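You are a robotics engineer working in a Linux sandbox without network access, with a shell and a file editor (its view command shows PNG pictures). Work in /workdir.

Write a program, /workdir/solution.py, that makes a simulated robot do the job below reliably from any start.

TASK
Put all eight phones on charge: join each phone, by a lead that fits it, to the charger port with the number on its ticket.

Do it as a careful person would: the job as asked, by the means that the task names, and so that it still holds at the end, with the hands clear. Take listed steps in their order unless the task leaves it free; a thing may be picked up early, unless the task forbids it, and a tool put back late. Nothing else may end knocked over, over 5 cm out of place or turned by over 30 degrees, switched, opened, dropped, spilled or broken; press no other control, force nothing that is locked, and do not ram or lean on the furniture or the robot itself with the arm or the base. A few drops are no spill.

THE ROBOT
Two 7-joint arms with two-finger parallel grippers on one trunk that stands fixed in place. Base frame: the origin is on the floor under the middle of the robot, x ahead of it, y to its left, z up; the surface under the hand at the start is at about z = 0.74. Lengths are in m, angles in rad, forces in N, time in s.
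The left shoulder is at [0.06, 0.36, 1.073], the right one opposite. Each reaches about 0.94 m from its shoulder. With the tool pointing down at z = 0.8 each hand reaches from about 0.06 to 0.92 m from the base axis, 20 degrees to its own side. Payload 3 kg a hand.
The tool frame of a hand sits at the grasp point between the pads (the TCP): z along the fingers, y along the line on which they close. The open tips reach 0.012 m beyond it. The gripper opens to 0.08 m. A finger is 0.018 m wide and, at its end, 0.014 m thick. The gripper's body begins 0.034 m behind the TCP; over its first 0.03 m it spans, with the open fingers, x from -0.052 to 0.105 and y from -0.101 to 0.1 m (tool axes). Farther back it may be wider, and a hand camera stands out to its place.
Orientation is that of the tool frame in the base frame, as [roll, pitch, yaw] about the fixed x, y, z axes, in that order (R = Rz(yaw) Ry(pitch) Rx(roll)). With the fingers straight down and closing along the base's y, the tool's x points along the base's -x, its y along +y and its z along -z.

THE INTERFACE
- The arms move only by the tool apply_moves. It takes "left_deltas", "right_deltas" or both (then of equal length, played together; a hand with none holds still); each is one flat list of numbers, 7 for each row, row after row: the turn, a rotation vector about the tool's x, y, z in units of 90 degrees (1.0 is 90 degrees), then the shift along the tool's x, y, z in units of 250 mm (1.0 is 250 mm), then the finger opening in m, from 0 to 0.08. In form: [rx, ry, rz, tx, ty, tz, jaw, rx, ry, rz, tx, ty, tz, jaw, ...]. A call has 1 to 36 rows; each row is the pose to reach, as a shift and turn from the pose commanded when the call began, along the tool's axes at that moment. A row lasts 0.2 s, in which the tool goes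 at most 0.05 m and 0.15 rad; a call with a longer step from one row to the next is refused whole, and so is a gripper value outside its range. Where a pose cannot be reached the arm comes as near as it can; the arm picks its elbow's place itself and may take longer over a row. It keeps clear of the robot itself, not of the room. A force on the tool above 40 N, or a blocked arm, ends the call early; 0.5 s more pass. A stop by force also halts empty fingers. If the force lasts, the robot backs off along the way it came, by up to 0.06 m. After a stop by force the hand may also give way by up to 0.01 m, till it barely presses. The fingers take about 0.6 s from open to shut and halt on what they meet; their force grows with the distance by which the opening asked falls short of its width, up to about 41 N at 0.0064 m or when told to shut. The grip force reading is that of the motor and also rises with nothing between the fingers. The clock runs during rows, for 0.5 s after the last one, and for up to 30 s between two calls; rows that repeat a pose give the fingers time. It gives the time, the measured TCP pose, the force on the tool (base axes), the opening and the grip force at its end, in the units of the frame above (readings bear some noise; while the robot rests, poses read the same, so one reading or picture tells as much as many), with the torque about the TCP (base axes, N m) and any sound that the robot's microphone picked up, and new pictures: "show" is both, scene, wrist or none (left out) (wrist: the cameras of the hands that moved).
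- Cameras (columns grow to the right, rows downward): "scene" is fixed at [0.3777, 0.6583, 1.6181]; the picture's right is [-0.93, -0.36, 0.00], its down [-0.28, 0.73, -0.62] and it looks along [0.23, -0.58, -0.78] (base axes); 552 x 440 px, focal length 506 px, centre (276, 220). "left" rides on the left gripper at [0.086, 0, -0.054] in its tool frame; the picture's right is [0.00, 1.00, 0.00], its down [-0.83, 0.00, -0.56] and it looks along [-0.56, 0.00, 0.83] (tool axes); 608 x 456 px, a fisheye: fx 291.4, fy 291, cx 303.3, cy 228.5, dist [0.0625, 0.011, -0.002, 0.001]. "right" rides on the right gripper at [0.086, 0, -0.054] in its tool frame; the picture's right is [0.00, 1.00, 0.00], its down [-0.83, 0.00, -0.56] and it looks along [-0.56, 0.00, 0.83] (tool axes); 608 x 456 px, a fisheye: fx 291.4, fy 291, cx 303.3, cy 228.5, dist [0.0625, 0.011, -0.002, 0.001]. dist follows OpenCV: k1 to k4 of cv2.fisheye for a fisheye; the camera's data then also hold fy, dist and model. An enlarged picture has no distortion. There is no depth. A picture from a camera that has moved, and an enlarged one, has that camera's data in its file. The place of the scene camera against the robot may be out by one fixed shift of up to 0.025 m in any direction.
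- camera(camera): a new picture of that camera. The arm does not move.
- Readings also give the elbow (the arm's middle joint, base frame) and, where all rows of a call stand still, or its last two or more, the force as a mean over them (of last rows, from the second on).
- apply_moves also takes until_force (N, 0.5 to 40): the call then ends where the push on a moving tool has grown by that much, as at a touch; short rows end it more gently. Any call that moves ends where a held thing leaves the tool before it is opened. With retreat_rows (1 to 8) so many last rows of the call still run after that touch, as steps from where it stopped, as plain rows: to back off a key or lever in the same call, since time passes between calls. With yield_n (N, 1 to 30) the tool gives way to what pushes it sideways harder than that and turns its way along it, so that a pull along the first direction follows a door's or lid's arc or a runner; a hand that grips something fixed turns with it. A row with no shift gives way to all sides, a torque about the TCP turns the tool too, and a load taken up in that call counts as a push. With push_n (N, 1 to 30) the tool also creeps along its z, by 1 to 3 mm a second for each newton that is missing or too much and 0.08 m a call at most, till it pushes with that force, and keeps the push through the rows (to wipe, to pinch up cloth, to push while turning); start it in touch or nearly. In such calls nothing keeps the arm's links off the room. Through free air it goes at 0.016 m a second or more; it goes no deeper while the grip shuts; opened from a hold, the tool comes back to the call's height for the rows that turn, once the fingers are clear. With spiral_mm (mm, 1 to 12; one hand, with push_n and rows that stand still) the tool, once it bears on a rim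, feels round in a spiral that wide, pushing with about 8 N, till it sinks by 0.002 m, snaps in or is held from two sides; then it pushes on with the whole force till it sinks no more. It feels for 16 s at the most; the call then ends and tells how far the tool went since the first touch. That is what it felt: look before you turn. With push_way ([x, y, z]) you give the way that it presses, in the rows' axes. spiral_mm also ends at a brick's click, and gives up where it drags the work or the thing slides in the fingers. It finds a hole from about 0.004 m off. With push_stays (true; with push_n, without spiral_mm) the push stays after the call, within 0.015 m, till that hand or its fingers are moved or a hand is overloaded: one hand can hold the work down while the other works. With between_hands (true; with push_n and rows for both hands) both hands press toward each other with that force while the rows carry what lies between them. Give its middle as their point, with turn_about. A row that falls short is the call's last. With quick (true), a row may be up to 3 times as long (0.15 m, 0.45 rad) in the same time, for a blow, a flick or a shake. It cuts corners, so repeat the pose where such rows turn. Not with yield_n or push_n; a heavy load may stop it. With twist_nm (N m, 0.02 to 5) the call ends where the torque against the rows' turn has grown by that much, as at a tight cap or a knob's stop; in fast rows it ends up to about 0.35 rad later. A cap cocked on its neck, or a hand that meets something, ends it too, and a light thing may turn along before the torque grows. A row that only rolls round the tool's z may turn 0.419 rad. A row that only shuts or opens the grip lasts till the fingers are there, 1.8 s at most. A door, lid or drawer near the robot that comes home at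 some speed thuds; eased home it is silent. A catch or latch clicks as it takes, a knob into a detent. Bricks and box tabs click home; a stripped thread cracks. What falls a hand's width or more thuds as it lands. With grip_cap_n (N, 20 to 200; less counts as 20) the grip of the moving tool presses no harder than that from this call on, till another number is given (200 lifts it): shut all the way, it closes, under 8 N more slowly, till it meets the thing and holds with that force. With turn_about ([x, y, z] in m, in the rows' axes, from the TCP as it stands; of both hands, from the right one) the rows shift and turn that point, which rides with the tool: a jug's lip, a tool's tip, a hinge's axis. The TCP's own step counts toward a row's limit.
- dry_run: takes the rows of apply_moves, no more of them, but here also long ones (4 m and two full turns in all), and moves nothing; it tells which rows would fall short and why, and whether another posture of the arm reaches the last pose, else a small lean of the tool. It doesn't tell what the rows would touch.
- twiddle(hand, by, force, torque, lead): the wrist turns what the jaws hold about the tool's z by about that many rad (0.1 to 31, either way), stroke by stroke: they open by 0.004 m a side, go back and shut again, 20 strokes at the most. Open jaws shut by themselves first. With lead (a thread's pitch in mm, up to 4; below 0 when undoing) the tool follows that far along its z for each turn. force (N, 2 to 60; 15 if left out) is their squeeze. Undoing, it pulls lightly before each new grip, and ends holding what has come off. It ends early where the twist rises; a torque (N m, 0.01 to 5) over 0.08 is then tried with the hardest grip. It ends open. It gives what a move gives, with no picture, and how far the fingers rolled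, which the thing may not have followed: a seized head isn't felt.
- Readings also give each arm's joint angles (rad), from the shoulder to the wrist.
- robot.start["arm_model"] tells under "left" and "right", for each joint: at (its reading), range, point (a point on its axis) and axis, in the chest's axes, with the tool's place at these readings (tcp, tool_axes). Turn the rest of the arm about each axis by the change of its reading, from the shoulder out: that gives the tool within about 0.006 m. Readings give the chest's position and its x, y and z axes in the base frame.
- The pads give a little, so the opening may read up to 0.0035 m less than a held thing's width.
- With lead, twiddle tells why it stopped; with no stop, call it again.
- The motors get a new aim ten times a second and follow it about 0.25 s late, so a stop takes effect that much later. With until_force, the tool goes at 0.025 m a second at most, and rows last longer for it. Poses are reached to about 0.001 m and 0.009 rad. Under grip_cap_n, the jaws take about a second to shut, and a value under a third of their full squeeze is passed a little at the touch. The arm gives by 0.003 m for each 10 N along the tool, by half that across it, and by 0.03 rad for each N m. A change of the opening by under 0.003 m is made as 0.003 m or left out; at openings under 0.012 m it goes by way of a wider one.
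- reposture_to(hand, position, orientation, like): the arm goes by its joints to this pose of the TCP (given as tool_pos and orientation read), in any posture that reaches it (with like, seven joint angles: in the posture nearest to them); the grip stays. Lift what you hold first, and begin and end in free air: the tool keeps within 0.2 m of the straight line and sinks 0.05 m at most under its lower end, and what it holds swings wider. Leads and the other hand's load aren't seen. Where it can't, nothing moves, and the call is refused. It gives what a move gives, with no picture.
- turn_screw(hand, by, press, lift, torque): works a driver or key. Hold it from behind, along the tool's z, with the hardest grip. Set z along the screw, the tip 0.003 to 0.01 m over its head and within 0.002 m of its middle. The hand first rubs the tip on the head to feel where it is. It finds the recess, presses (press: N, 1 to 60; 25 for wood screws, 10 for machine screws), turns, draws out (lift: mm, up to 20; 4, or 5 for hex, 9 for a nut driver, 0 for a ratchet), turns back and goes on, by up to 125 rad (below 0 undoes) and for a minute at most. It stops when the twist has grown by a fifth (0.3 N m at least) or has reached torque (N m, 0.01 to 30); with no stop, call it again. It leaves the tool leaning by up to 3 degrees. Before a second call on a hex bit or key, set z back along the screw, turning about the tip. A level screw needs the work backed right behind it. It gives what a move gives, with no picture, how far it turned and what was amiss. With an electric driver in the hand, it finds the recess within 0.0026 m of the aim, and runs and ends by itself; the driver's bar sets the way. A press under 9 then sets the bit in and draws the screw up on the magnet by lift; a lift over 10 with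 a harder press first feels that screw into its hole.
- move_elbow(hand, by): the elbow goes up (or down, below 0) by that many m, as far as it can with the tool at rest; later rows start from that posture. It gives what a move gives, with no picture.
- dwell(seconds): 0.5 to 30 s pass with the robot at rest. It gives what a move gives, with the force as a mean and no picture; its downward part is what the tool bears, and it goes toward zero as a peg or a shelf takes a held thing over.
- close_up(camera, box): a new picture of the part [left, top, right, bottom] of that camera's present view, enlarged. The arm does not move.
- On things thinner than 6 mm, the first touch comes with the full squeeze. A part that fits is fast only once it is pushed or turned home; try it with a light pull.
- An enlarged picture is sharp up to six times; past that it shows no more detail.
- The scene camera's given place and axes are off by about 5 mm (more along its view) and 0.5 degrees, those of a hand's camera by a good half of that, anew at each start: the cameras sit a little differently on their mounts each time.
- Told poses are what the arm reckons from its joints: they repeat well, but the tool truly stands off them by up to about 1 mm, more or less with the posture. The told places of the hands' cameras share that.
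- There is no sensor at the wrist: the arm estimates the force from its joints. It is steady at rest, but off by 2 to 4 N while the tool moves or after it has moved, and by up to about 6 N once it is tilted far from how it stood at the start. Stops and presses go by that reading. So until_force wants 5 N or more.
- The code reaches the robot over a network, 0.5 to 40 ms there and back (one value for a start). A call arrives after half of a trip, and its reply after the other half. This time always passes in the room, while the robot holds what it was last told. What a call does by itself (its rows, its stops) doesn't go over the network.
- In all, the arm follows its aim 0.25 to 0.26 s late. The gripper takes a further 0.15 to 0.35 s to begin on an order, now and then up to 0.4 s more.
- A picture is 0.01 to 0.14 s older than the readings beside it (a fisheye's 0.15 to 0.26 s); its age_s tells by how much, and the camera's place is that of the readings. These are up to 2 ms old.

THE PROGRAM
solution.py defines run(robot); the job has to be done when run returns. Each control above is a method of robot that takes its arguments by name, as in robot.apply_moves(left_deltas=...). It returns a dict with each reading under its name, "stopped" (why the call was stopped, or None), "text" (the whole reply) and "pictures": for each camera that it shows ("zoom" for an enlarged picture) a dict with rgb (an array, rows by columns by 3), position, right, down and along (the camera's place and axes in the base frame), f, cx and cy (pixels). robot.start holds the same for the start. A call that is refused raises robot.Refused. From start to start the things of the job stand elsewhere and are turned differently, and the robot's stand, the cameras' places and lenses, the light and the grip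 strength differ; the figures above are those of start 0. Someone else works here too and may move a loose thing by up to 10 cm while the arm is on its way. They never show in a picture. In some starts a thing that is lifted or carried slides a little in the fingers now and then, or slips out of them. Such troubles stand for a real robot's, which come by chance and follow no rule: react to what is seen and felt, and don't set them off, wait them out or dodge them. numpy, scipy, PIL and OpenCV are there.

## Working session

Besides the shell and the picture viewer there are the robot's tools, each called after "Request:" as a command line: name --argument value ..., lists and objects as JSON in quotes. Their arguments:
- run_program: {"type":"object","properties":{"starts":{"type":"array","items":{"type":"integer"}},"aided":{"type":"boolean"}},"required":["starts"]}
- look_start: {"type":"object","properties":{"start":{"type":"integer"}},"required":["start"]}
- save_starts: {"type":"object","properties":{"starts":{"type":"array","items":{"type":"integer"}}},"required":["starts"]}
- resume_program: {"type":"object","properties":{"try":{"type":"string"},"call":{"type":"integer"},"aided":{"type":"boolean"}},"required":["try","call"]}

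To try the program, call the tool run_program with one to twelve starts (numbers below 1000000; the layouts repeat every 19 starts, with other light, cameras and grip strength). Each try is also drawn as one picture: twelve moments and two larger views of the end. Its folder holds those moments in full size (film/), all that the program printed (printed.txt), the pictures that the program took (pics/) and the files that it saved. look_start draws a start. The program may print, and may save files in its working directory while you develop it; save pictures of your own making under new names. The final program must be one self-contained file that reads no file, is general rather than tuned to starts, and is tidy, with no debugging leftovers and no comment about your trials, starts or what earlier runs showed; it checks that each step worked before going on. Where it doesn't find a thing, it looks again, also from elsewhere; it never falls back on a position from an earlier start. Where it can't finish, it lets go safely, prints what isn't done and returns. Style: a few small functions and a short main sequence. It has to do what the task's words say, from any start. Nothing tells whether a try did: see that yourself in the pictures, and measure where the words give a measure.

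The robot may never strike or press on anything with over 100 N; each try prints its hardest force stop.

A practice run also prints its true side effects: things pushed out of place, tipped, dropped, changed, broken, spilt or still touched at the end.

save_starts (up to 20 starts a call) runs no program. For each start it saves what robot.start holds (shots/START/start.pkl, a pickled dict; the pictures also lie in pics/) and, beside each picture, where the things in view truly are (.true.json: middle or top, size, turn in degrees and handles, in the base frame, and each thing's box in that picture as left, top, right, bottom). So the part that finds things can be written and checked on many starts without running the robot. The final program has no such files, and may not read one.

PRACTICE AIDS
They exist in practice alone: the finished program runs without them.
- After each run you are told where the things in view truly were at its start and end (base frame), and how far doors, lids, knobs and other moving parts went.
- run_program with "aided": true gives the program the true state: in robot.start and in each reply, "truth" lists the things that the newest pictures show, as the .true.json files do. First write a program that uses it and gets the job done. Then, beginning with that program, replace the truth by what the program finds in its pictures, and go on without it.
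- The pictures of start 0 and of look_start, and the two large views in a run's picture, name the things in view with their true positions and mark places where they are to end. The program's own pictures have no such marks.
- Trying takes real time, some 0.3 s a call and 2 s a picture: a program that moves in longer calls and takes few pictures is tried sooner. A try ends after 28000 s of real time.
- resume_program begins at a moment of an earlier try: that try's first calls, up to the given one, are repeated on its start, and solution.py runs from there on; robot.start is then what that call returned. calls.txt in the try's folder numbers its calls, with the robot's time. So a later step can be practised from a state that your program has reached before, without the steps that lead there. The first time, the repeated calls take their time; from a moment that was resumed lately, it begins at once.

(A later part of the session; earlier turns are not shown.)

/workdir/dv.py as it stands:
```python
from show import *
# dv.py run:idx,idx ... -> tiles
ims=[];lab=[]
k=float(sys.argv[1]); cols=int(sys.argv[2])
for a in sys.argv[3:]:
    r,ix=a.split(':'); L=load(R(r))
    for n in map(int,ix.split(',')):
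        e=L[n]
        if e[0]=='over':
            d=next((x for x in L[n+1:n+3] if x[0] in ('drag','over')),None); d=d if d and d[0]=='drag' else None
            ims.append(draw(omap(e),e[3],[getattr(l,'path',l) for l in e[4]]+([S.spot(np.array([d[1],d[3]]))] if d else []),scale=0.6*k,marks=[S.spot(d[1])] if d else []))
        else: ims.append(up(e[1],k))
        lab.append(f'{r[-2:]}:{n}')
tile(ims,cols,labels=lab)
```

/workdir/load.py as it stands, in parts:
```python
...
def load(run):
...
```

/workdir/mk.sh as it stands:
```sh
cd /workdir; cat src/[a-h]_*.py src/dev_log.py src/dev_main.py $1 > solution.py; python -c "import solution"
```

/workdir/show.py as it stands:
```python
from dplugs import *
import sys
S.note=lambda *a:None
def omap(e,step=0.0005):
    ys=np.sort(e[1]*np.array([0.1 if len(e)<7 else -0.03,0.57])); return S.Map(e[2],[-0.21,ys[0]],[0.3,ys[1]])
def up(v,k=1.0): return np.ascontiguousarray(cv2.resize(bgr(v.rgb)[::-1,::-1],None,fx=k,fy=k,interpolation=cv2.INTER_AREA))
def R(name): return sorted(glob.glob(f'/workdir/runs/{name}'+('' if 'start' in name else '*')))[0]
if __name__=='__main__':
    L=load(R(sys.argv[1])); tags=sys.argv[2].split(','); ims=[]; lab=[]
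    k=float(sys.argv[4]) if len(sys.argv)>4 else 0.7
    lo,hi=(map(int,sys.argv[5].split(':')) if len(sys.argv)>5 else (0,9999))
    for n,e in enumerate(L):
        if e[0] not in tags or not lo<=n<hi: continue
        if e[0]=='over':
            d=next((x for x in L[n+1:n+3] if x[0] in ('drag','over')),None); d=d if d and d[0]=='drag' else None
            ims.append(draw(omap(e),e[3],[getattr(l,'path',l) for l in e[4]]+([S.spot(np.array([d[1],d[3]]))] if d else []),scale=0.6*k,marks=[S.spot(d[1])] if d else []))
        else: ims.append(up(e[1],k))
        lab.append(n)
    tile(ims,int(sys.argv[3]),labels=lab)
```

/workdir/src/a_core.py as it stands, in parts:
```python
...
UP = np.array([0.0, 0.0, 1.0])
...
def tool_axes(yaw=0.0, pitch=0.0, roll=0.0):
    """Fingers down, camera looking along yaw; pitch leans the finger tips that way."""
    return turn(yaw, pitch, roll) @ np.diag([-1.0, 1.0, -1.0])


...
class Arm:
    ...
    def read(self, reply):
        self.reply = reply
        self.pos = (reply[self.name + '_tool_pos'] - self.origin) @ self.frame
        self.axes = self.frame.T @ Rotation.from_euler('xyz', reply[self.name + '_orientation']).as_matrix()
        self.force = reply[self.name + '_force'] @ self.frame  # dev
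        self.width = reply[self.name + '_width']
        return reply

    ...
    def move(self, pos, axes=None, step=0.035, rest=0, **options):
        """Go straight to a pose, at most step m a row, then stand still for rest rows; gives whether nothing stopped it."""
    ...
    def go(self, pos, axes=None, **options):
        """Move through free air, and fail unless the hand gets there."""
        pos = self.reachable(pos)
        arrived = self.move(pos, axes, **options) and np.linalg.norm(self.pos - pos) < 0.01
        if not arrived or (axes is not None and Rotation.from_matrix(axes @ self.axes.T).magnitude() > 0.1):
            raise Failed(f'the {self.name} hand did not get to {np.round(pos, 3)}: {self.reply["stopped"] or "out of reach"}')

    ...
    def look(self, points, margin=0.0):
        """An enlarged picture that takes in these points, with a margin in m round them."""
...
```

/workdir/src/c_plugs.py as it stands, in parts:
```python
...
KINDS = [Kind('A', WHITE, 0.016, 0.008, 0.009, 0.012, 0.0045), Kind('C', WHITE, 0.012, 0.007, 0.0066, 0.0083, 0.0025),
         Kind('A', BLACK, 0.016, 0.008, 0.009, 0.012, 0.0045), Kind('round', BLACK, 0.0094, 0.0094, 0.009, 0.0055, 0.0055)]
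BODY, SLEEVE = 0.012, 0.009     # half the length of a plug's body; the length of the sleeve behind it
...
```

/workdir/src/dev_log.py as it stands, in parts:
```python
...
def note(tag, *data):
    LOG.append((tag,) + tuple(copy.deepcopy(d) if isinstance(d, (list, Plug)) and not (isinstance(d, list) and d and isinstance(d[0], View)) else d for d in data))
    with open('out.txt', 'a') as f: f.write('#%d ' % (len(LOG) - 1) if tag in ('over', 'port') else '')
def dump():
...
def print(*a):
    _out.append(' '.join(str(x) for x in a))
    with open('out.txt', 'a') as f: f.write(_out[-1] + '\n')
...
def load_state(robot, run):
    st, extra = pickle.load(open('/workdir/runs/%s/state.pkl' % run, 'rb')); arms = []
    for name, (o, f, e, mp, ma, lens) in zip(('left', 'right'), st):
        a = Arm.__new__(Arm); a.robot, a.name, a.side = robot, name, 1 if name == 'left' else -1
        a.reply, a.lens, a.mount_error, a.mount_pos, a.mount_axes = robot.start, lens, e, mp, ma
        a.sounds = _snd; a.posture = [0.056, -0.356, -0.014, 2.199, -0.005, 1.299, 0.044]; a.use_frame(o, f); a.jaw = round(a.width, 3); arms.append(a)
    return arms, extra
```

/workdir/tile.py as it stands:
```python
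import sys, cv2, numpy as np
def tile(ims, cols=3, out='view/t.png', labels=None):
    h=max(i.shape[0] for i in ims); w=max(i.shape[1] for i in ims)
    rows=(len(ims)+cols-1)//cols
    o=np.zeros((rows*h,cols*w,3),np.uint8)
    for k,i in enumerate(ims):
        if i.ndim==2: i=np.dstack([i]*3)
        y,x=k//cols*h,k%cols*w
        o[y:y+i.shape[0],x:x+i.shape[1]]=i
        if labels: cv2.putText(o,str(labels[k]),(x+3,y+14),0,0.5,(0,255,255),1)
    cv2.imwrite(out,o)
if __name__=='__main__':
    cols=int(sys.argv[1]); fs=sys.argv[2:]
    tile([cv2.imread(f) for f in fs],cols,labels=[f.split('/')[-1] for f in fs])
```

View /workdir/view/t.png

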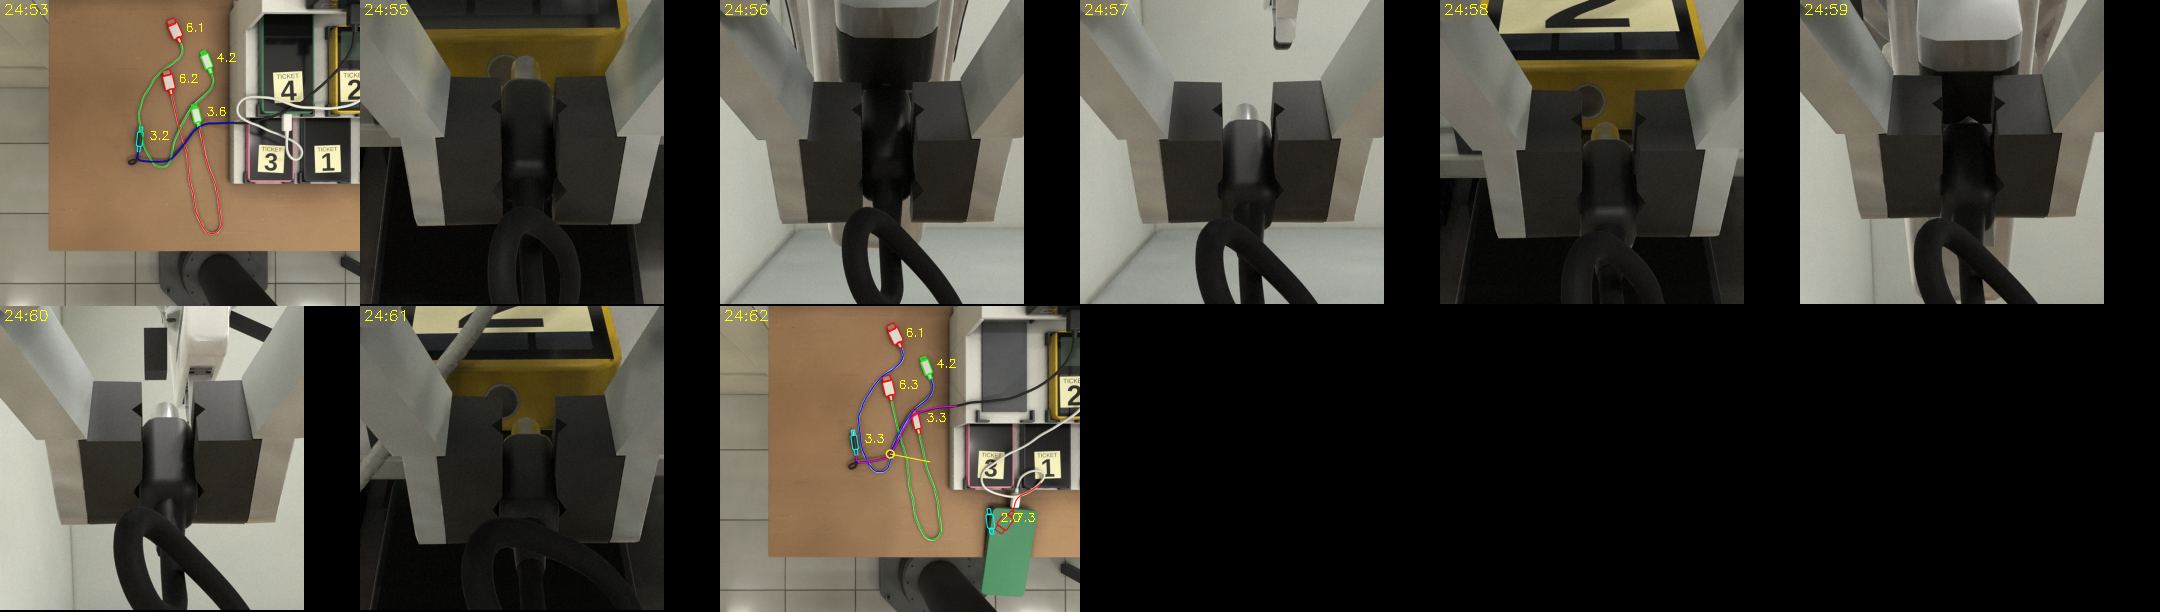

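```bash
cd /workdir
cat > src/x_exp16.py <<'E'

def run(robot):
    arms, numbers = load_state(robot, '028_start2'); arm = arms[0]; arm.jaw = 0
    middle = np.array([-0.007, 0, 0.0068]); port = np.array([0.1, 0.0446, 0.0817])
    try:
        for p, dz in TRIALS:
            axes = tool_axes(0, np.radians(p))
            at_mouth = port + dz * UP / 1e3 - axes @ (middle - [BODY + 0.009, 0, 0])
            arm.move(at_mouth - [0.009, 0, 0], axes, step=0.003, rest=2)
            view = arm.look(arm.pos + arm.axes @ [-0.006, 0, 0.008], 0.026)
            note('port', view, KINDS[3], arm.pos, arm.axes, middle, port)
            arm.go(at_mouth - [0.003, 0, 0], axes, step=0.003)
            arm.move(at_mouth + [0.010, 0, 0], axes, until_force=15, step=0.001)
            print('try', p, dz, 'push', arm.reply['stopped'] is not None, (1e3 * (arm.pos - at_mouth)).round(1), arm.force.round(0), arm.sounds)
            note('stuck', arm.look(arm.pos + arm.axes @ [-0.03, 0, 0.008], 0.06))
            if not arm.reply['stopped'] or arm.sounds: break
            arm.move(at_mouth - [0.012, 0, 0], axes, step=0.002)
    finally: dump()
E
echo "TRIALS = [(-3,0),(-3,-1),(-3,1),(-3,2),(-3,-2),(-5,0),(0,0),(0,-1),(0,1),(0,-2),(0,2),(2,0),(4,0),(6,0)]" > src/x_t.py; sh mk.sh "src/x_t.py src/x_exp16.py"
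```

```text
(no output)
```

Request:
resume_program --try "028_start2" --call 197

```text
start 2: the program ran to its end; ended at 391 s after 84 calls; force stops 0; side effects: cs lead6 b is still touched; picture: runs/031_start2/film.png
truly, at the start (base frame, m): short white lead middle [0.449, 0.317, 0.744]; white usb a plug middle [0.608, 0.315, 0.744], turned -93.0 degrees; white usb c plug middle [0.539, 0.29, 0.744], turned -95.0 degrees; short white lead middle [0.396, -0.32, 0.743]; white usb a plug middle [0.556, -0.298, 0.744], turned -83.0 degrees; white usb c plug middle [0.487, -0.333, 0.743], turned -88.0 degrees; short black lead middle [0.368, 0.449, 0.742]; black usb a plug middle [0.525, 0.42, 0.744], turned -105.0 degrees; black round plug middle [0.454, 0.406, 0.745], turned -105.0 degrees; short white lead middle [0.469, -0.333, 0.742]; white usb a plug middle [0.628, -0.305, 0.744], turned -85.0 degrees; white usb c plug middle [0.559, -0.345, 0.743], turned -82.0 degrees; short white lead middle [0.419, 0.343, 0.744]; white usb a plug middle [0.568, 0.379, 0.744], turned -90.0 degrees; white usb c plug middle [0.52, 0.335, 0.745], turned -81.0 degrees; short black lead middle [0.403, -0.238, 0.742]
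truly, at the end (base frame, m): short white lead middle [0.443, 0.283, 0.744]; white usb a plug middle [0.593, 0.317, 0.744], turned -93.0 degrees; white usb c plug middle [0.539, 0.288, 0.744], turned -83.0 degrees; short white lead middle [0.396, -0.32, 0.743]; white usb a plug middle [0.556, -0.298, 0.744], turned -83.0 degrees; white usb c plug middle [0.487, -0.333, 0.743], turned -88.0 degrees; short black lead middle [0.417, 0.043, 0.802]; black usb a plug middle [0.585, 0.055, 0.876], turned -90.0 degrees; black round plug middle [0.445, 0.019, 0.82], turned -2.0 degrees; short white lead middle [0.469, -0.333, 0.742]; white usb a plug middle [0.628, -0.305, 0.744], turned -85.0 degrees; white usb c plug middle [0.559, -0.345, 0.743], turned -82.0 degrees; short white lead middle [0.413, 0.287, 0.745]; white usb a plug middle [0.544, 0.368, 0.744], turned -66.0 degrees; white usb c plug middle [0.502, 0.327, 0.744], turned -67.0 degrees; short black lead middle [0.403, -0.238, 0.742]
```

```bash
cd /workdir && cat runs/031_start2/out.txt
```

```text
#0 try -3 0 push True [1.9 0.1 0.4] [-2.  0. -0.] []
#2 try -3 -1 push True [ 2.4 -0.2 -0.7] [-1. -0.  0.] []
#4 try -3 1 push True [ 2.4 -0.2 -1. ] [-1. -0.  0.] []
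#6 try -3 2 push True [ 2.7 -0.5 -0.9] [-2.  1. -0.] []
#8 try -3 -2 push True [-1.8 -0.3  0.3] [-2.  1.  1.] []
#10 try -5 0 push True [ 2.6 -0.2  0.4] [-1.  2.  0.] []
#12 try 0 0 push True [ 2.5 -0.3  0.1] [-0.  0.  0.] []
#14 try 0 -1 push True [2.4 0.  0.4] [-0.  0. -0.] []
#16 try 0 1 push True [ 2.6 -0.2 -0.5] [-2.  0.  0.] []
#18 try 0 -2 push True [ 1.7 -0.2 -0.1] [-2.  2.  0.] []
#20 try 0 2 push True [ 2.6  0.4 -0.9] [-1. -0.  0.] []
#22 try 2 0 push True [ 1.7  0.2 -0.8] [-2. -1.  0.] []
#24 try 4 0 push True [ 1.  -0.2 -0.3] [-1. -0. -0.] []
#26 try 6 0 push True [ 0.8 -0.2 -0.8] [-3.  0.  0.] []
```

```bash
cd /workdir && cat > callof.py <<'E'
from show import *
# callof.py run idx -> the call number of that logged picture
r=R(sys.argv[1]); L=load(r); calls=[l.split() for l in open(r+'/calls.txt') if 'close_up' in l]
for n in map(int,sys.argv[2:]):
    e=L[n]; v=e[2][0] if e[0]=='over' else e[1]
    print(n,e[0],calls[v.index][:2], e[3:] if e[0]=='port' else '')
E
python callof.py 030_start32 49; python callof.py 030_start28 109; sed -n '/#47 leads/,/#51 port/p' runs/030_start32/out.txt | cut -c1-170;  sed -n '/#107 leads/,/#111 port/p' runs/030_start28/out.txt | cut -c1-170
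```

```text
49 port ['348', '782.4'] (array([0.0624, 0.0428, 0.0892]), array([[-1.    , -0.0015,  0.003 ],
       [-0.0015,  1.    , -0.0036],
       [-0.003 , -0.0036, -1.    ]]), array([-0.0068,  0.    ,  0.0074]), array([0.1   , 0.0433, 0.0819]))
109 port ['638', '1315.7'] (array([-0.0378, -0.0448,  0.0394]), array([[-1.    , -0.0023,  0.    ],
       [-0.0023,  1.    , -0.0066],
       [ 0.    , -0.0066, -1.    ]]), array([-0.0077,  0.    ,  0.0075]), array([ 0.    , -0.0446,  0.032 ]))
#47 leads 756 [('A-', 22), ('A*r', 26)] 2
choices 0.0 1.5 6.5
way grip ['grip', 'grip', 'start over'] 0 [0.0675 0.3316 0.0047] 2.14
close round 1 at [0.0677 0.332  0.0073] d [0.2 0.3 2.6] hd 2.11 yaw 1.90 roll 1.37 pitch -0.22 low -0.7 score 0.36 [0.36, 0.36]
down [0.3 0.4 0.2] False depth 4.7
width 8.5 of 11.1
#49 port [0.  0.7 0. ] 0.15 lift -1.2 0.0085
push False [16.5  0.2 -0.7] [-4. -0.  1.] []
push False [16.4  0.2 -0.9] [-10.   1.   2.] []
#51 port [ 0.   2.9 -1.2] 0.13 lift -1.4 0.0085
#107 leads 1290 [('A*r', 25)] 1
way grip ['grip', 'grip', 'start over'] 0 [ 0.0948 -0.3963  0.0047] -1.51
close round 1 at [ 0.0942 -0.3967  0.0049] d [-0.7 -0.5  0.2] hd -1.51 yaw -1.51 roll 1.51 pitch -0.00 low 0.5 score 0.38 [0.38, 0.38]
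down [-0.1  0.6 -0.2] False depth 4.3
width 8.5 of 9.9
#109 port [ 0.   0.2 -0.1] 0.3 lift -1.2 0.0085
push False [16.8  0.5 -0.1] [-5.  1.  1.] []
push False [16.8  0.6 -0.1] [-8.  4.  2.] []
#111 port [ 0.  -4.1 -0.2] 0.16 lift -1.2 0.0085
```

```bash
cd /workdir && cat > src/x_exp17.py <<'E'

def run(robot):
    arms, numbers = load_state(robot, '030_start32'); arm, helper = arms; arm.jaw = 0
    middle = np.array([-0.0068, 0, 0.0074]); port = np.array([0.1, 0.0433, 0.0819])
    try:
        helper.go(np.array([0.16, -0.17, 0.25]), tool_axes(np.pi / 2, 0.2), rest=2)
        axes = tool_axes(0, np.radians(PITCH))
        at_mouth = port + DZ * UP / 1e3 - axes @ (middle - [BODY + 0.009, 0, 0])
        arm.go(at_mouth - [0.003, 0, 0], axes, step=0.003)
        for d in STEPS_MM:
            arm.move(at_mouth + [d / 1e3, 0, 0], axes, until_force=30, step=0.001, rest=2)
            print('d', d, arm.reply['stopped'] is not None, (1e3 * (arm.pos - at_mouth)).round(1), arm.force.round(0), arm.sounds)
            note('side', helper.look([[0.09, 0.02, 0.075], [0.225, 0.07, 0.09]], 0.008))
            if arm.sounds: break
    finally: dump()
E
echo "PITCH, DZ, STEPS_MM = 0, 1.2, (-1, 1, 2, 3, 4, 5, 6, 7, 8, 10, 12, 15)" > src/x_t.py; sh mk.sh "src/x_t.py src/x_exp17.py"
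```

```text
(no output)
```

Request:
resume_program --try "030_start32" --call 348

```text
start 32: the program ran to its end; ended at 801 s after 22 calls; force stops 0; side effects: cs lead6 b is still touched; picture: runs/032_start32/film.png
truly, at the start (base frame, m): short white lead middle [0.669, 0.354, 0.745]; white usb a plug middle [0.825, 0.338, 0.744], turned -99.0 degrees; white usb c plug middle [0.754, 0.316, 0.743], turned -99.0 degrees; short white lead middle [0.577, -0.3, 0.743]; white usb a plug middle [0.73, -0.32, 0.744], turned -99.0 degrees; white usb c plug middle [0.672, -0.327, 0.743], turned -101.0 degrees; short black lead middle [0.541, 0.35, 0.742]; black usb a plug middle [0.699, 0.367, 0.744], turned -89.0 degrees; black round plug middle [0.635, 0.334, 0.745], turned -89.0 degrees; short white lead middle [0.606, -0.359, 0.742]; white usb a plug middle [0.765, -0.355, 0.744], turned -93.0 degrees; white usb c plug middle [0.697, -0.383, 0.743], turned -93.0 degrees; short white lead middle [0.606, 0.343, 0.745]; white usb a plug middle [0.763, 0.363, 0.744], turned -91.0 degrees; white usb c plug middle [0.696, 0.333, 0.743], turned -91.0 degrees; short black lead middle [0.602, -0.259, 0.743]
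truly, at the end (base frame, m): short white lead middle [0.718, 0.263, 0.79]; white usb a plug middle [0.785, 0.087, 0.876], turned -92.0 degrees; white usb c plug middle [0.676, 0.484, 0.735], turned 6.0 degrees; short white lead middle [0.577, -0.3, 0.743]; white usb a plug middle [0.73, -0.32, 0.744], turned -99.0 degrees; white usb c plug middle [0.672, -0.327, 0.743], turned -101.0 degrees; short black lead middle [0.657, 0.091, 0.822]; black usb a plug middle [0.785, 0.055, 0.876], turned -91.0 degrees; black round plug middle [0.663, 0.019, 0.822], turned -90.0 degrees; short white lead middle [0.606, -0.359, 0.742]; white usb a plug middle [0.765, -0.355, 0.744], turned -93.0 degrees; white usb c plug middle [0.697, -0.383, 0.743], turned -93.0 degrees; short white lead middle [0.528, 0.158, 0.751]; white usb a plug middle [0.631, 0.342, 0.744], turned -30.0 degrees; white usb c plug middle [0.562, 0.019, 0.769], turned 90.0 degrees; short black lead middle [0.602, -0.259, 0.743]
```

```bash
cd /workdir; cat runs/032_start32/out.txt; ls runs/032_start32/pics | head -30; cat load.py
```

```text
d -1 False [-0.3 -0.   0.7] [ 1. -2.  1.] []
d 1 False [ 0.5  0.1 -0.8] [-0. -2. -0.] []
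d 2 False [1.9 0.1 0. ] [-2. -2.  1.] []
d 3 False [ 2.9 -0.4  0.1] [-3. -3.  0.] []
d 4 False [ 3.7 -0.   0.1] [-3. -2.  0.] []
d 5 False [ 4.  -0.  -0.4] [-6. -2.  1.] []
d 6 False [ 5.  -0.   0.1] [-11.  -2.   2.] []
d 7 False [ 6.1 -0.4 -0.4] [-13.   1.   1.] []
d 8 False [ 7.3 -0.1  0. ] [-14.  -2.   1.] []
d 10 False [ 9.7 -0.3 -0.3] [-15.  -2.  -1.] ['heard: snap']
395_zoom.json
395_zoom.png
400_zoom.json
400_zoom.png
402_zoom.json
402_zoom.png
404_zoom.json
404_zoom.png
406_zoom.json
406_zoom.png
408_zoom.json
408_zoom.png
410_zoom.json
410_zoom.png
412_zoom.json
412_zoom.png
414_zoom.json
414_zoom.png
416_zoom.json
416_zoom.png
418_zoom.json
418_zoom.png
import pickle, glob, cv2, numpy as np, types, os
from tile import tile
np.set_printoptions(precision=4, suppress=True, linewidth=170)
S = types.ModuleType('S')
for f in sorted(glob.glob('/workdir/src/[a-h]_*.py')):
    exec(compile(open(f).read(), f, 'exec'), S.__dict__)
S.note=lambda *a:None
class LazyView(S.View):
    def __init__(self): pass
    def __getattr__(self, k):
        if k == 'rgb':
            self.rgb = np.ascontiguousarray(cv2.imread(self.path)[:, :, ::-1]); return self.rgb
        raise AttributeError(k)
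def load(run):
    run = glob.glob(run)[0] if not os.path.isdir(run) else run
    zs = sorted(glob.glob(run + '/pics/*_zoom.png'), key=lambda f: int(os.path.basename(f).split('_')[0]))
    class U(pickle.Unpickler):
        def persistent_load(self, pid):
            if pid[0] == 'view':
                v = LazyView(); v.__dict__.update(pid[1]); v.path = zs[v.index] if v.index < len(zs) else None; return v
            if pid[0] == 'lead': return S.Lead(*pid[1])
            if pid[0] == 'phone': return pid[1]
            if pid[0] == 'kind': return S.KINDS[pid[1]%4]
            o = object.__new__(getattr(S, pid[1])); o.__dict__.update(pid[2])
            if pid[1]=='Plug' and 'roll' not in o.__dict__: o.roll=o.pitch=0.
            return o
    return U(open(run + '/log.pkl', 'rb')).load()
def bgr(a): return np.ascontiguousarray(np.clip(a, 0, 255).astype(np.uint8)[..., ::-1])
def survey(i): return load(glob.glob(f'/workdir/runs/00[678]_start{i}')[0])
```

```bash
cd /workdir && python - <<'E'
import glob,cv2,numpy as np
from tile import tile
fs=sorted(glob.glob('runs/032_start32/pics/*_zoom.png'))[1:]
tile([cv2.resize(cv2.imread(fs[i])[::-1,::-1],None,fx=.9,fy=.9) for i in (0,5,9)],3,labels=[0,5,9])
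E
cat > src/x_exp18.py <<'E'

def run(robot):
    arms, numbers = load_state(robot, '030_start32'); arm, helper = arms; arm.jaw = 0
    middle = np.array([-0.0068, 0, 0.0074]); port = np.array([0.1, 0.0433, 0.0819])
    try:
        helper.go(np.array([0.16, -0.17, 0.25]), tool_axes(np.pi / 2, 0.2), rest=2)
        for pitch, dy, dz, force, step, far in TRIALS:
            axes = tool_axes(0, np.radians(pitch))
            at_mouth = port + np.array([0, dy, dz]) / 1e3 - axes @ (middle - [BODY + 0.009, 0, 0])
            arm.go(at_mouth - [0.003, 0, 0], axes, step=0.003)
            arm.move(at_mouth + [far, 0, 0], axes, until_force=force, step=step)
            print(pitch, dy, dz, force, step, arm.reply['stopped'] is not None, (1e3 * (arm.pos - at_mouth)).round(1), arm.force.round(0), arm.sounds)
            note('side', helper.look([[0.09, 0.02, 0.075], [0.225, 0.07, 0.09]], 0.008))
            if arm.sounds or not arm.reply['stopped']: break
            arm.move(at_mouth - [0.009, 0, 0], axes, step=0.003)
    finally: dump()
E
echo "TRIALS = [(0, 0.7, 1.2, 24, 0.001, 0.018)]" > src/x_t.py; sh mk.sh "src/x_t.py src/x_exp18.py"
```

```text
(no output)
```

View /workdir/view/t.png

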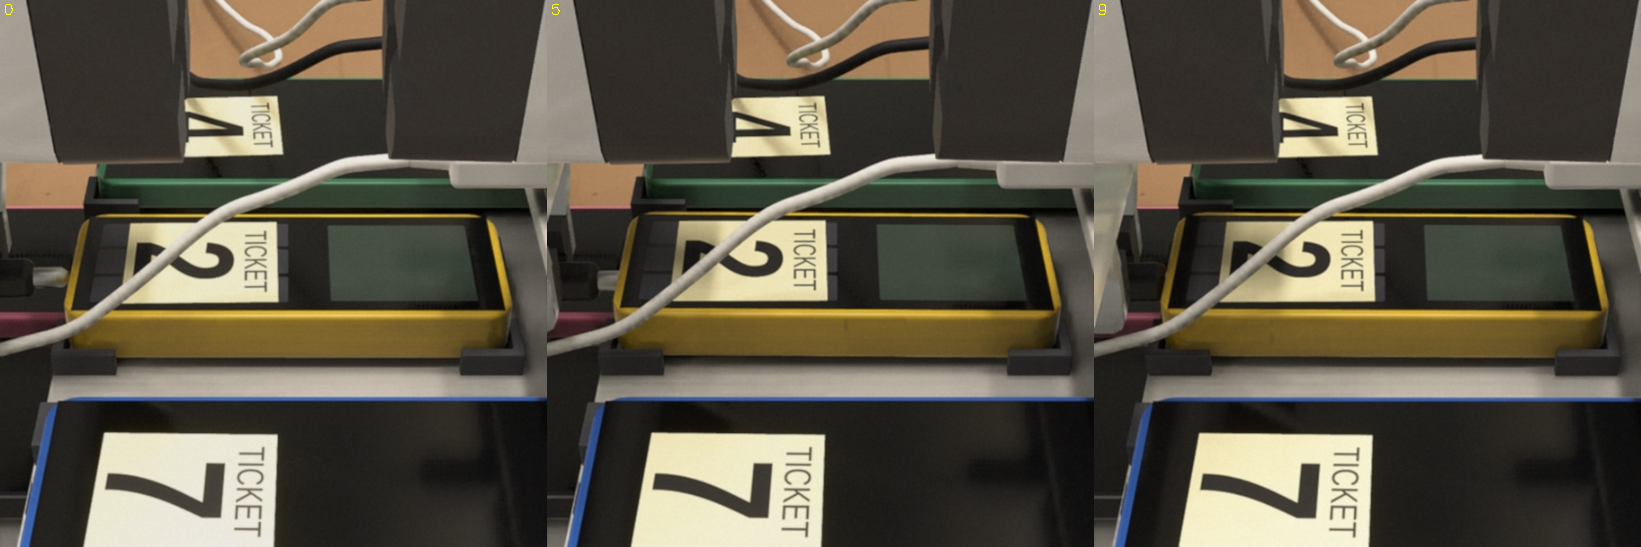

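Request:
resume_program --try "030_start32" --call 348

```text
start 32: the program ran to its end; ended at 792 s after 4 calls; force stops 0; side effects: cs lead6 b is still touched; picture: runs/033_start32/film.png
truly, at the start (base frame, m): short white lead middle [0.669, 0.354, 0.745]; white usb a plug middle [0.825, 0.338, 0.744], turned -99.0 degrees; white usb c plug middle [0.754, 0.316, 0.743], turned -99.0 degrees; short white lead middle [0.577, -0.3, 0.743]; white usb a plug middle [0.73, -0.32, 0.744], turned -99.0 degrees; white usb c plug middle [0.672, -0.327, 0.743], turned -101.0 degrees; short black lead middle [0.541, 0.35, 0.742]; black usb a plug middle [0.699, 0.367, 0.744], turned -89.0 degrees; black round plug middle [0.635, 0.334, 0.745], turned -89.0 degrees; short white lead middle [0.606, -0.359, 0.742]; white usb a plug middle [0.765, -0.355, 0.744], turned -93.0 degrees; white usb c plug middle [0.697, -0.383, 0.743], turned -93.0 degrees; short white lead middle [0.606, 0.343, 0.745]; white usb a plug middle [0.763, 0.363, 0.744], turned -91.0 degrees; white usb c plug middle [0.696, 0.333, 0.743], turned -91.0 degrees; short black lead middle [0.602, -0.259, 0.743]
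truly, at the end (base frame, m): short white lead middle [0.718, 0.263, 0.79]; white usb a plug middle [0.785, 0.087, 0.876], turned -92.0 degrees; short white lead middle [0.577, -0.3, 0.743]; white usb a plug middle [0.73, -0.32, 0.744], turned -99.0 degrees; white usb c plug middle [0.672, -0.327, 0.743], turned -101.0 degrees; short black lead middle [0.657, 0.091, 0.822]; black usb a plug middle [0.785, 0.055, 0.876], turned -91.0 degrees; black round plug middle [0.664, 0.019, 0.822], turned -90.0 degrees; short white lead middle [0.606, -0.359, 0.742]; white usb a plug middle [0.765, -0.355, 0.744], turned -93.0 degrees; white usb c plug middle [0.697, -0.383, 0.743], turned -93.0 degrees; short white lead middle [0.528, 0.158, 0.751]; white usb a plug middle [0.631, 0.342, 0.744], turned -30.0 degrees; white usb c plug middle [0.562, 0.019, 0.769], turned 90.0 degrees; short black lead middle [0.602, -0.259, 0.743]; black usb a plug middle [0.762, -0.242, 0.744], turned -90.0 degrees
```

```bash
cd /workdir; cat runs/033_start32/out.txt
```

```text
0 0.7 1.2 24 0.001 False [10.5 -1.1 -1. ] [-20.   0.   4.] ['heard: snap']
```

```bash
cd /workdir && cat > src/x_t.py <<'E'
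import os
def _next():
    n = int(open('/workdir/counter.txt').read()); open('/workdir/counter.txt', 'w').write(str(n + 1)); return n
class _T:
    def __iter__(self):
        p, dy, dz = [(0, .7, 2.3), (-3, .7, 2.3), (0, .7, -1.5), (3, .7, 1.2), (-3, .7, -1.5), (0, .7, 3.2)][_next()]
        yield p, dy, dz, 24, 0.001, 0.018
TRIALS = _T()
E
echo 0 > counter.txt; sh mk.sh "src/x_t.py src/x_exp18.py"
```

```text
(no output)
```

Request:
resume_program --try "030_start32" --call 348

```text
start 32: the program ran to its end; ended at 792 s after 4 calls; force stops 0; side effects: cs lead6 b is still touched; picture: runs/034_start32/film.png
truly, at the start (base frame, m): short white lead middle [0.669, 0.354, 0.745]; white usb a plug middle [0.825, 0.338, 0.744], turned -99.0 degrees; white usb c plug middle [0.754, 0.316, 0.743], turned -99.0 degrees; short white lead middle [0.577, -0.3, 0.743]; white usb a plug middle [0.73, -0.32, 0.744], turned -99.0 degrees; white usb c plug middle [0.672, -0.327, 0.743], turned -101.0 degrees; short black lead middle [0.541, 0.35, 0.742]; black usb a plug middle [0.699, 0.367, 0.744], turned -89.0 degrees; black round plug middle [0.635, 0.334, 0.745], turned -89.0 degrees; short white lead middle [0.606, -0.359, 0.742]; white usb a plug middle [0.765, -0.355, 0.744], turned -93.0 degrees; white usb c plug middle [0.697, -0.383, 0.743], turned -93.0 degrees; short white lead middle [0.606, 0.343, 0.745]; white usb a plug middle [0.763, 0.363, 0.744], turned -91.0 degrees; white usb c plug middle [0.696, 0.333, 0.743], turned -91.0 degrees; short black lead middle [0.602, -0.259, 0.743]
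truly, at the end (base frame, m): short white lead middle [0.718, 0.263, 0.79]; white usb a plug middle [0.785, 0.087, 0.876], turned -92.0 degrees; short white lead middle [0.577, -0.3, 0.743]; white usb a plug middle [0.73, -0.32, 0.744], turned -99.0 degrees; white usb c plug middle [0.672, -0.327, 0.743], turned -101.0 degrees; short black lead middle [0.658, 0.091, 0.822]; black usb a plug middle [0.785, 0.055, 0.876], turned -91.0 degrees; black round plug middle [0.671, 0.02, 0.823], turned -90.0 degrees; short white lead middle [0.606, -0.359, 0.742]; white usb a plug middle [0.765, -0.355, 0.744], turned -93.0 degrees; white usb c plug middle [0.697, -0.383, 0.743], turned -93.0 degrees; short white lead middle [0.528, 0.158, 0.751]; white usb a plug middle [0.631, 0.342, 0.744], turned -30.0 degrees; white usb c plug middle [0.562, 0.019, 0.769], turned 90.0 degrees; short black lead middle [0.602, -0.259, 0.743]; black usb a plug middle [0.762, -0.242, 0.744], turned -90.0 degrees
```

Request:
resume_program --try "030_start32" --call 348

```text
start 32: the program ran to its end; ended at 792 s after 4 calls; force stops 0; side effects: cs lead6 b is still touched; picture: runs/035_start32/film.png
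truly, at the start (base frame, m): short white lead middle [0.669, 0.354, 0.745]; white usb a plug middle [0.825, 0.338, 0.744], turned -99.0 degrees; white usb c plug middle [0.754, 0.316, 0.743], turned -99.0 degrees; short white lead middle [0.577, -0.3, 0.743]; white usb a plug middle [0.73, -0.32, 0.744], turned -99.0 degrees; white usb c plug middle [0.672, -0.327, 0.743], turned -101.0 degrees; short black lead middle [0.541, 0.35, 0.742]; black usb a plug middle [0.699, 0.367, 0.744], turned -89.0 degrees; black round plug middle [0.635, 0.334, 0.745], turned -89.0 degrees; short white lead middle [0.606, -0.359, 0.742]; white usb a plug middle [0.765, -0.355, 0.744], turned -93.0 degrees; white usb c plug middle [0.697, -0.383, 0.743], turned -93.0 degrees; short white lead middle [0.606, 0.343, 0.745]; white usb a plug middle [0.763, 0.363, 0.744], turned -91.0 degrees; white usb c plug middle [0.696, 0.333, 0.743], turned -91.0 degrees; short black lead middle [0.602, -0.259, 0.743]
truly, at the end (base frame, m): short white lead middle [0.718, 0.263, 0.79]; white usb a plug middle [0.785, 0.087, 0.876], turned -92.0 degrees; short white lead middle [0.577, -0.3, 0.743]; white usb a plug middle [0.73, -0.32, 0.744], turned -99.0 degrees; white usb c plug middle [0.672, -0.327, 0.743], turned -101.0 degrees; short black lead middle [0.658, 0.092, 0.823]; black usb a plug middle [0.785, 0.055, 0.876], turned -91.0 degrees; black round plug middle [0.671, 0.021, 0.824], turned -90.0 degrees; short white lead middle [0.606, -0.359, 0.742]; white usb a plug middle [0.765, -0.355, 0.744], turned -93.0 degrees; white usb c plug middle [0.697, -0.383, 0.743], turned -93.0 degrees; short white lead middle [0.528, 0.158, 0.751]; white usb a plug middle [0.631, 0.342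, 0.744], turned -30.0 degrees; white usb c plug middle [0.562, 0.019, 0.769], turned 90.0 degrees; short black lead middle [0.602, -0.259, 0.743]; black usb a plug middle [0.762, -0.242, 0.744], turned -90.0 degrees
```

Request:
resume_program --try "030_start32" --call 348

```text
start 32: the program ran to its end; ended at 792 s after 4 calls; force stops 0; side effects: cs lead6 b is still touched; picture: runs/036_start32/film.png
truly, at the start (base frame, m): short white lead middle [0.669, 0.354, 0.745]; white usb a plug middle [0.825, 0.338, 0.744], turned -99.0 degrees; white usb c plug middle [0.754, 0.316, 0.743], turned -99.0 degrees; short white lead middle [0.577, -0.3, 0.743]; white usb a plug middle [0.73, -0.32, 0.744], turned -99.0 degrees; white usb c plug middle [0.672, -0.327, 0.743], turned -101.0 degrees; short black lead middle [0.541, 0.35, 0.742]; black usb a plug middle [0.699, 0.367, 0.744], turned -89.0 degrees; black round plug middle [0.635, 0.334, 0.745], turned -89.0 degrees; short white lead middle [0.606, -0.359, 0.742]; white usb a plug middle [0.765, -0.355, 0.744], turned -93.0 degrees; white usb c plug middle [0.697, -0.383, 0.743], turned -93.0 degrees; short white lead middle [0.606, 0.343, 0.745]; white usb a plug middle [0.763, 0.363, 0.744], turned -91.0 degrees; white usb c plug middle [0.696, 0.333, 0.743], turned -91.0 degrees; short black lead middle [0.602, -0.259, 0.743]
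truly, at the end (base frame, m): short white lead middle [0.718, 0.263, 0.79]; white usb a plug middle [0.785, 0.087, 0.876], turned -92.0 degrees; short white lead middle [0.577, -0.3, 0.743]; white usb a plug middle [0.73, -0.32, 0.744], turned -99.0 degrees; white usb c plug middle [0.672, -0.327, 0.743], turned -101.0 degrees; short black lead middle [0.657, 0.091, 0.822]; black usb a plug middle [0.785, 0.055, 0.876], turned -91.0 degrees; black round plug middle [0.663, 0.019, 0.821], turned -90.0 degrees; short white lead middle [0.606, -0.359, 0.742]; white usb a plug middle [0.765, -0.355, 0.744], turned -93.0 degrees; white usb c plug middle [0.697, -0.383, 0.743], turned -93.0 degrees; short white lead middle [0.528, 0.158, 0.751]; white usb a plug middle [0.631, 0.342, 0.744], turned -30.0 degrees; white usb c plug middle [0.562, 0.019, 0.769], turned 90.0 degrees; short black lead middle [0.602, -0.259, 0.743]; black usb a plug middle [0.762, -0.242, 0.744], turned -90.0 degrees
```

Request:
resume_program --try "030_start32" --call 348

```text
start 32: the program ran to its end; ended at 792 s after 4 calls; force stops 0; side effects: cs lead6 b is still touched; picture: runs/037_start32/film.png
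truly, at the start (base frame, m): short white lead middle [0.669, 0.354, 0.745]; white usb a plug middle [0.825, 0.338, 0.744], turned -99.0 degrees; white usb c plug middle [0.754, 0.316, 0.743], turned -99.0 degrees; short white lead middle [0.577, -0.3, 0.743]; white usb a plug middle [0.73, -0.32, 0.744], turned -99.0 degrees; white usb c plug middle [0.672, -0.327, 0.743], turned -101.0 degrees; short black lead middle [0.541, 0.35, 0.742]; black usb a plug middle [0.699, 0.367, 0.744], turned -89.0 degrees; black round plug middle [0.635, 0.334, 0.745], turned -89.0 degrees; short white lead middle [0.606, -0.359, 0.742]; white usb a plug middle [0.765, -0.355, 0.744], turned -93.0 degrees; white usb c plug middle [0.697, -0.383, 0.743], turned -93.0 degrees; short white lead middle [0.606, 0.343, 0.745]; white usb a plug middle [0.763, 0.363, 0.744], turned -91.0 degrees; white usb c plug middle [0.696, 0.333, 0.743], turned -91.0 degrees; short black lead middle [0.602, -0.259, 0.743]
truly, at the end (base frame, m): short white lead middle [0.718, 0.263, 0.79]; white usb a plug middle [0.785, 0.087, 0.876], turned -92.0 degrees; short white lead middle [0.577, -0.3, 0.743]; white usb a plug middle [0.73, -0.32, 0.744], turned -99.0 degrees; white usb c plug middle [0.672, -0.327, 0.743], turned -101.0 degrees; short black lead middle [0.657, 0.091, 0.821]; black usb a plug middle [0.785, 0.055, 0.876], turned -91.0 degrees; black round plug middle [0.662, 0.019, 0.821], turned -90.0 degrees; short white lead middle [0.606, -0.359, 0.742]; white usb a plug middle [0.765, -0.355, 0.744], turned -93.0 degrees; white usb c plug middle [0.697, -0.383, 0.743], turned -93.0 degrees; short white lead middle [0.528, 0.158, 0.751]; white usb a plug middle [0.631, 0.342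, 0.744], turned -30.0 degrees; white usb c plug middle [0.562, 0.019, 0.769], turned 90.0 degrees; short black lead middle [0.602, -0.259, 0.743]; black usb a plug middle [0.762, -0.242, 0.744], turned -90.0 degrees
```

```bash
cd /workdir; cat runs/03[4-7]_start32/out.txt runs/03[4-7]_start32/printed.txt
```

```text
0 0.7 2.3 24 0.001 False [17.7  0.3 -0.3] [-0. -3.  1.] []
-3 0.7 2.3 24 0.001 False [18.3  1.3 -0.1] [-0. -3.  1.] []
0 0.7 -1.5 24 0.001 True [10.3 -0.6  1.3] [-5. -2.  5.] ['heard: snap']
3 0.7 1.2 24 0.001 True [ 9.3 -0.6 -0.8] [-1. -2.  0.] ['heard: snap']
```

```bash
cd /workdir
python dv.py 0.66 4 030_start32:8,10,12,14,19,23,28,30,32,38 030_start24:125,142
```

```text
(no output)
```

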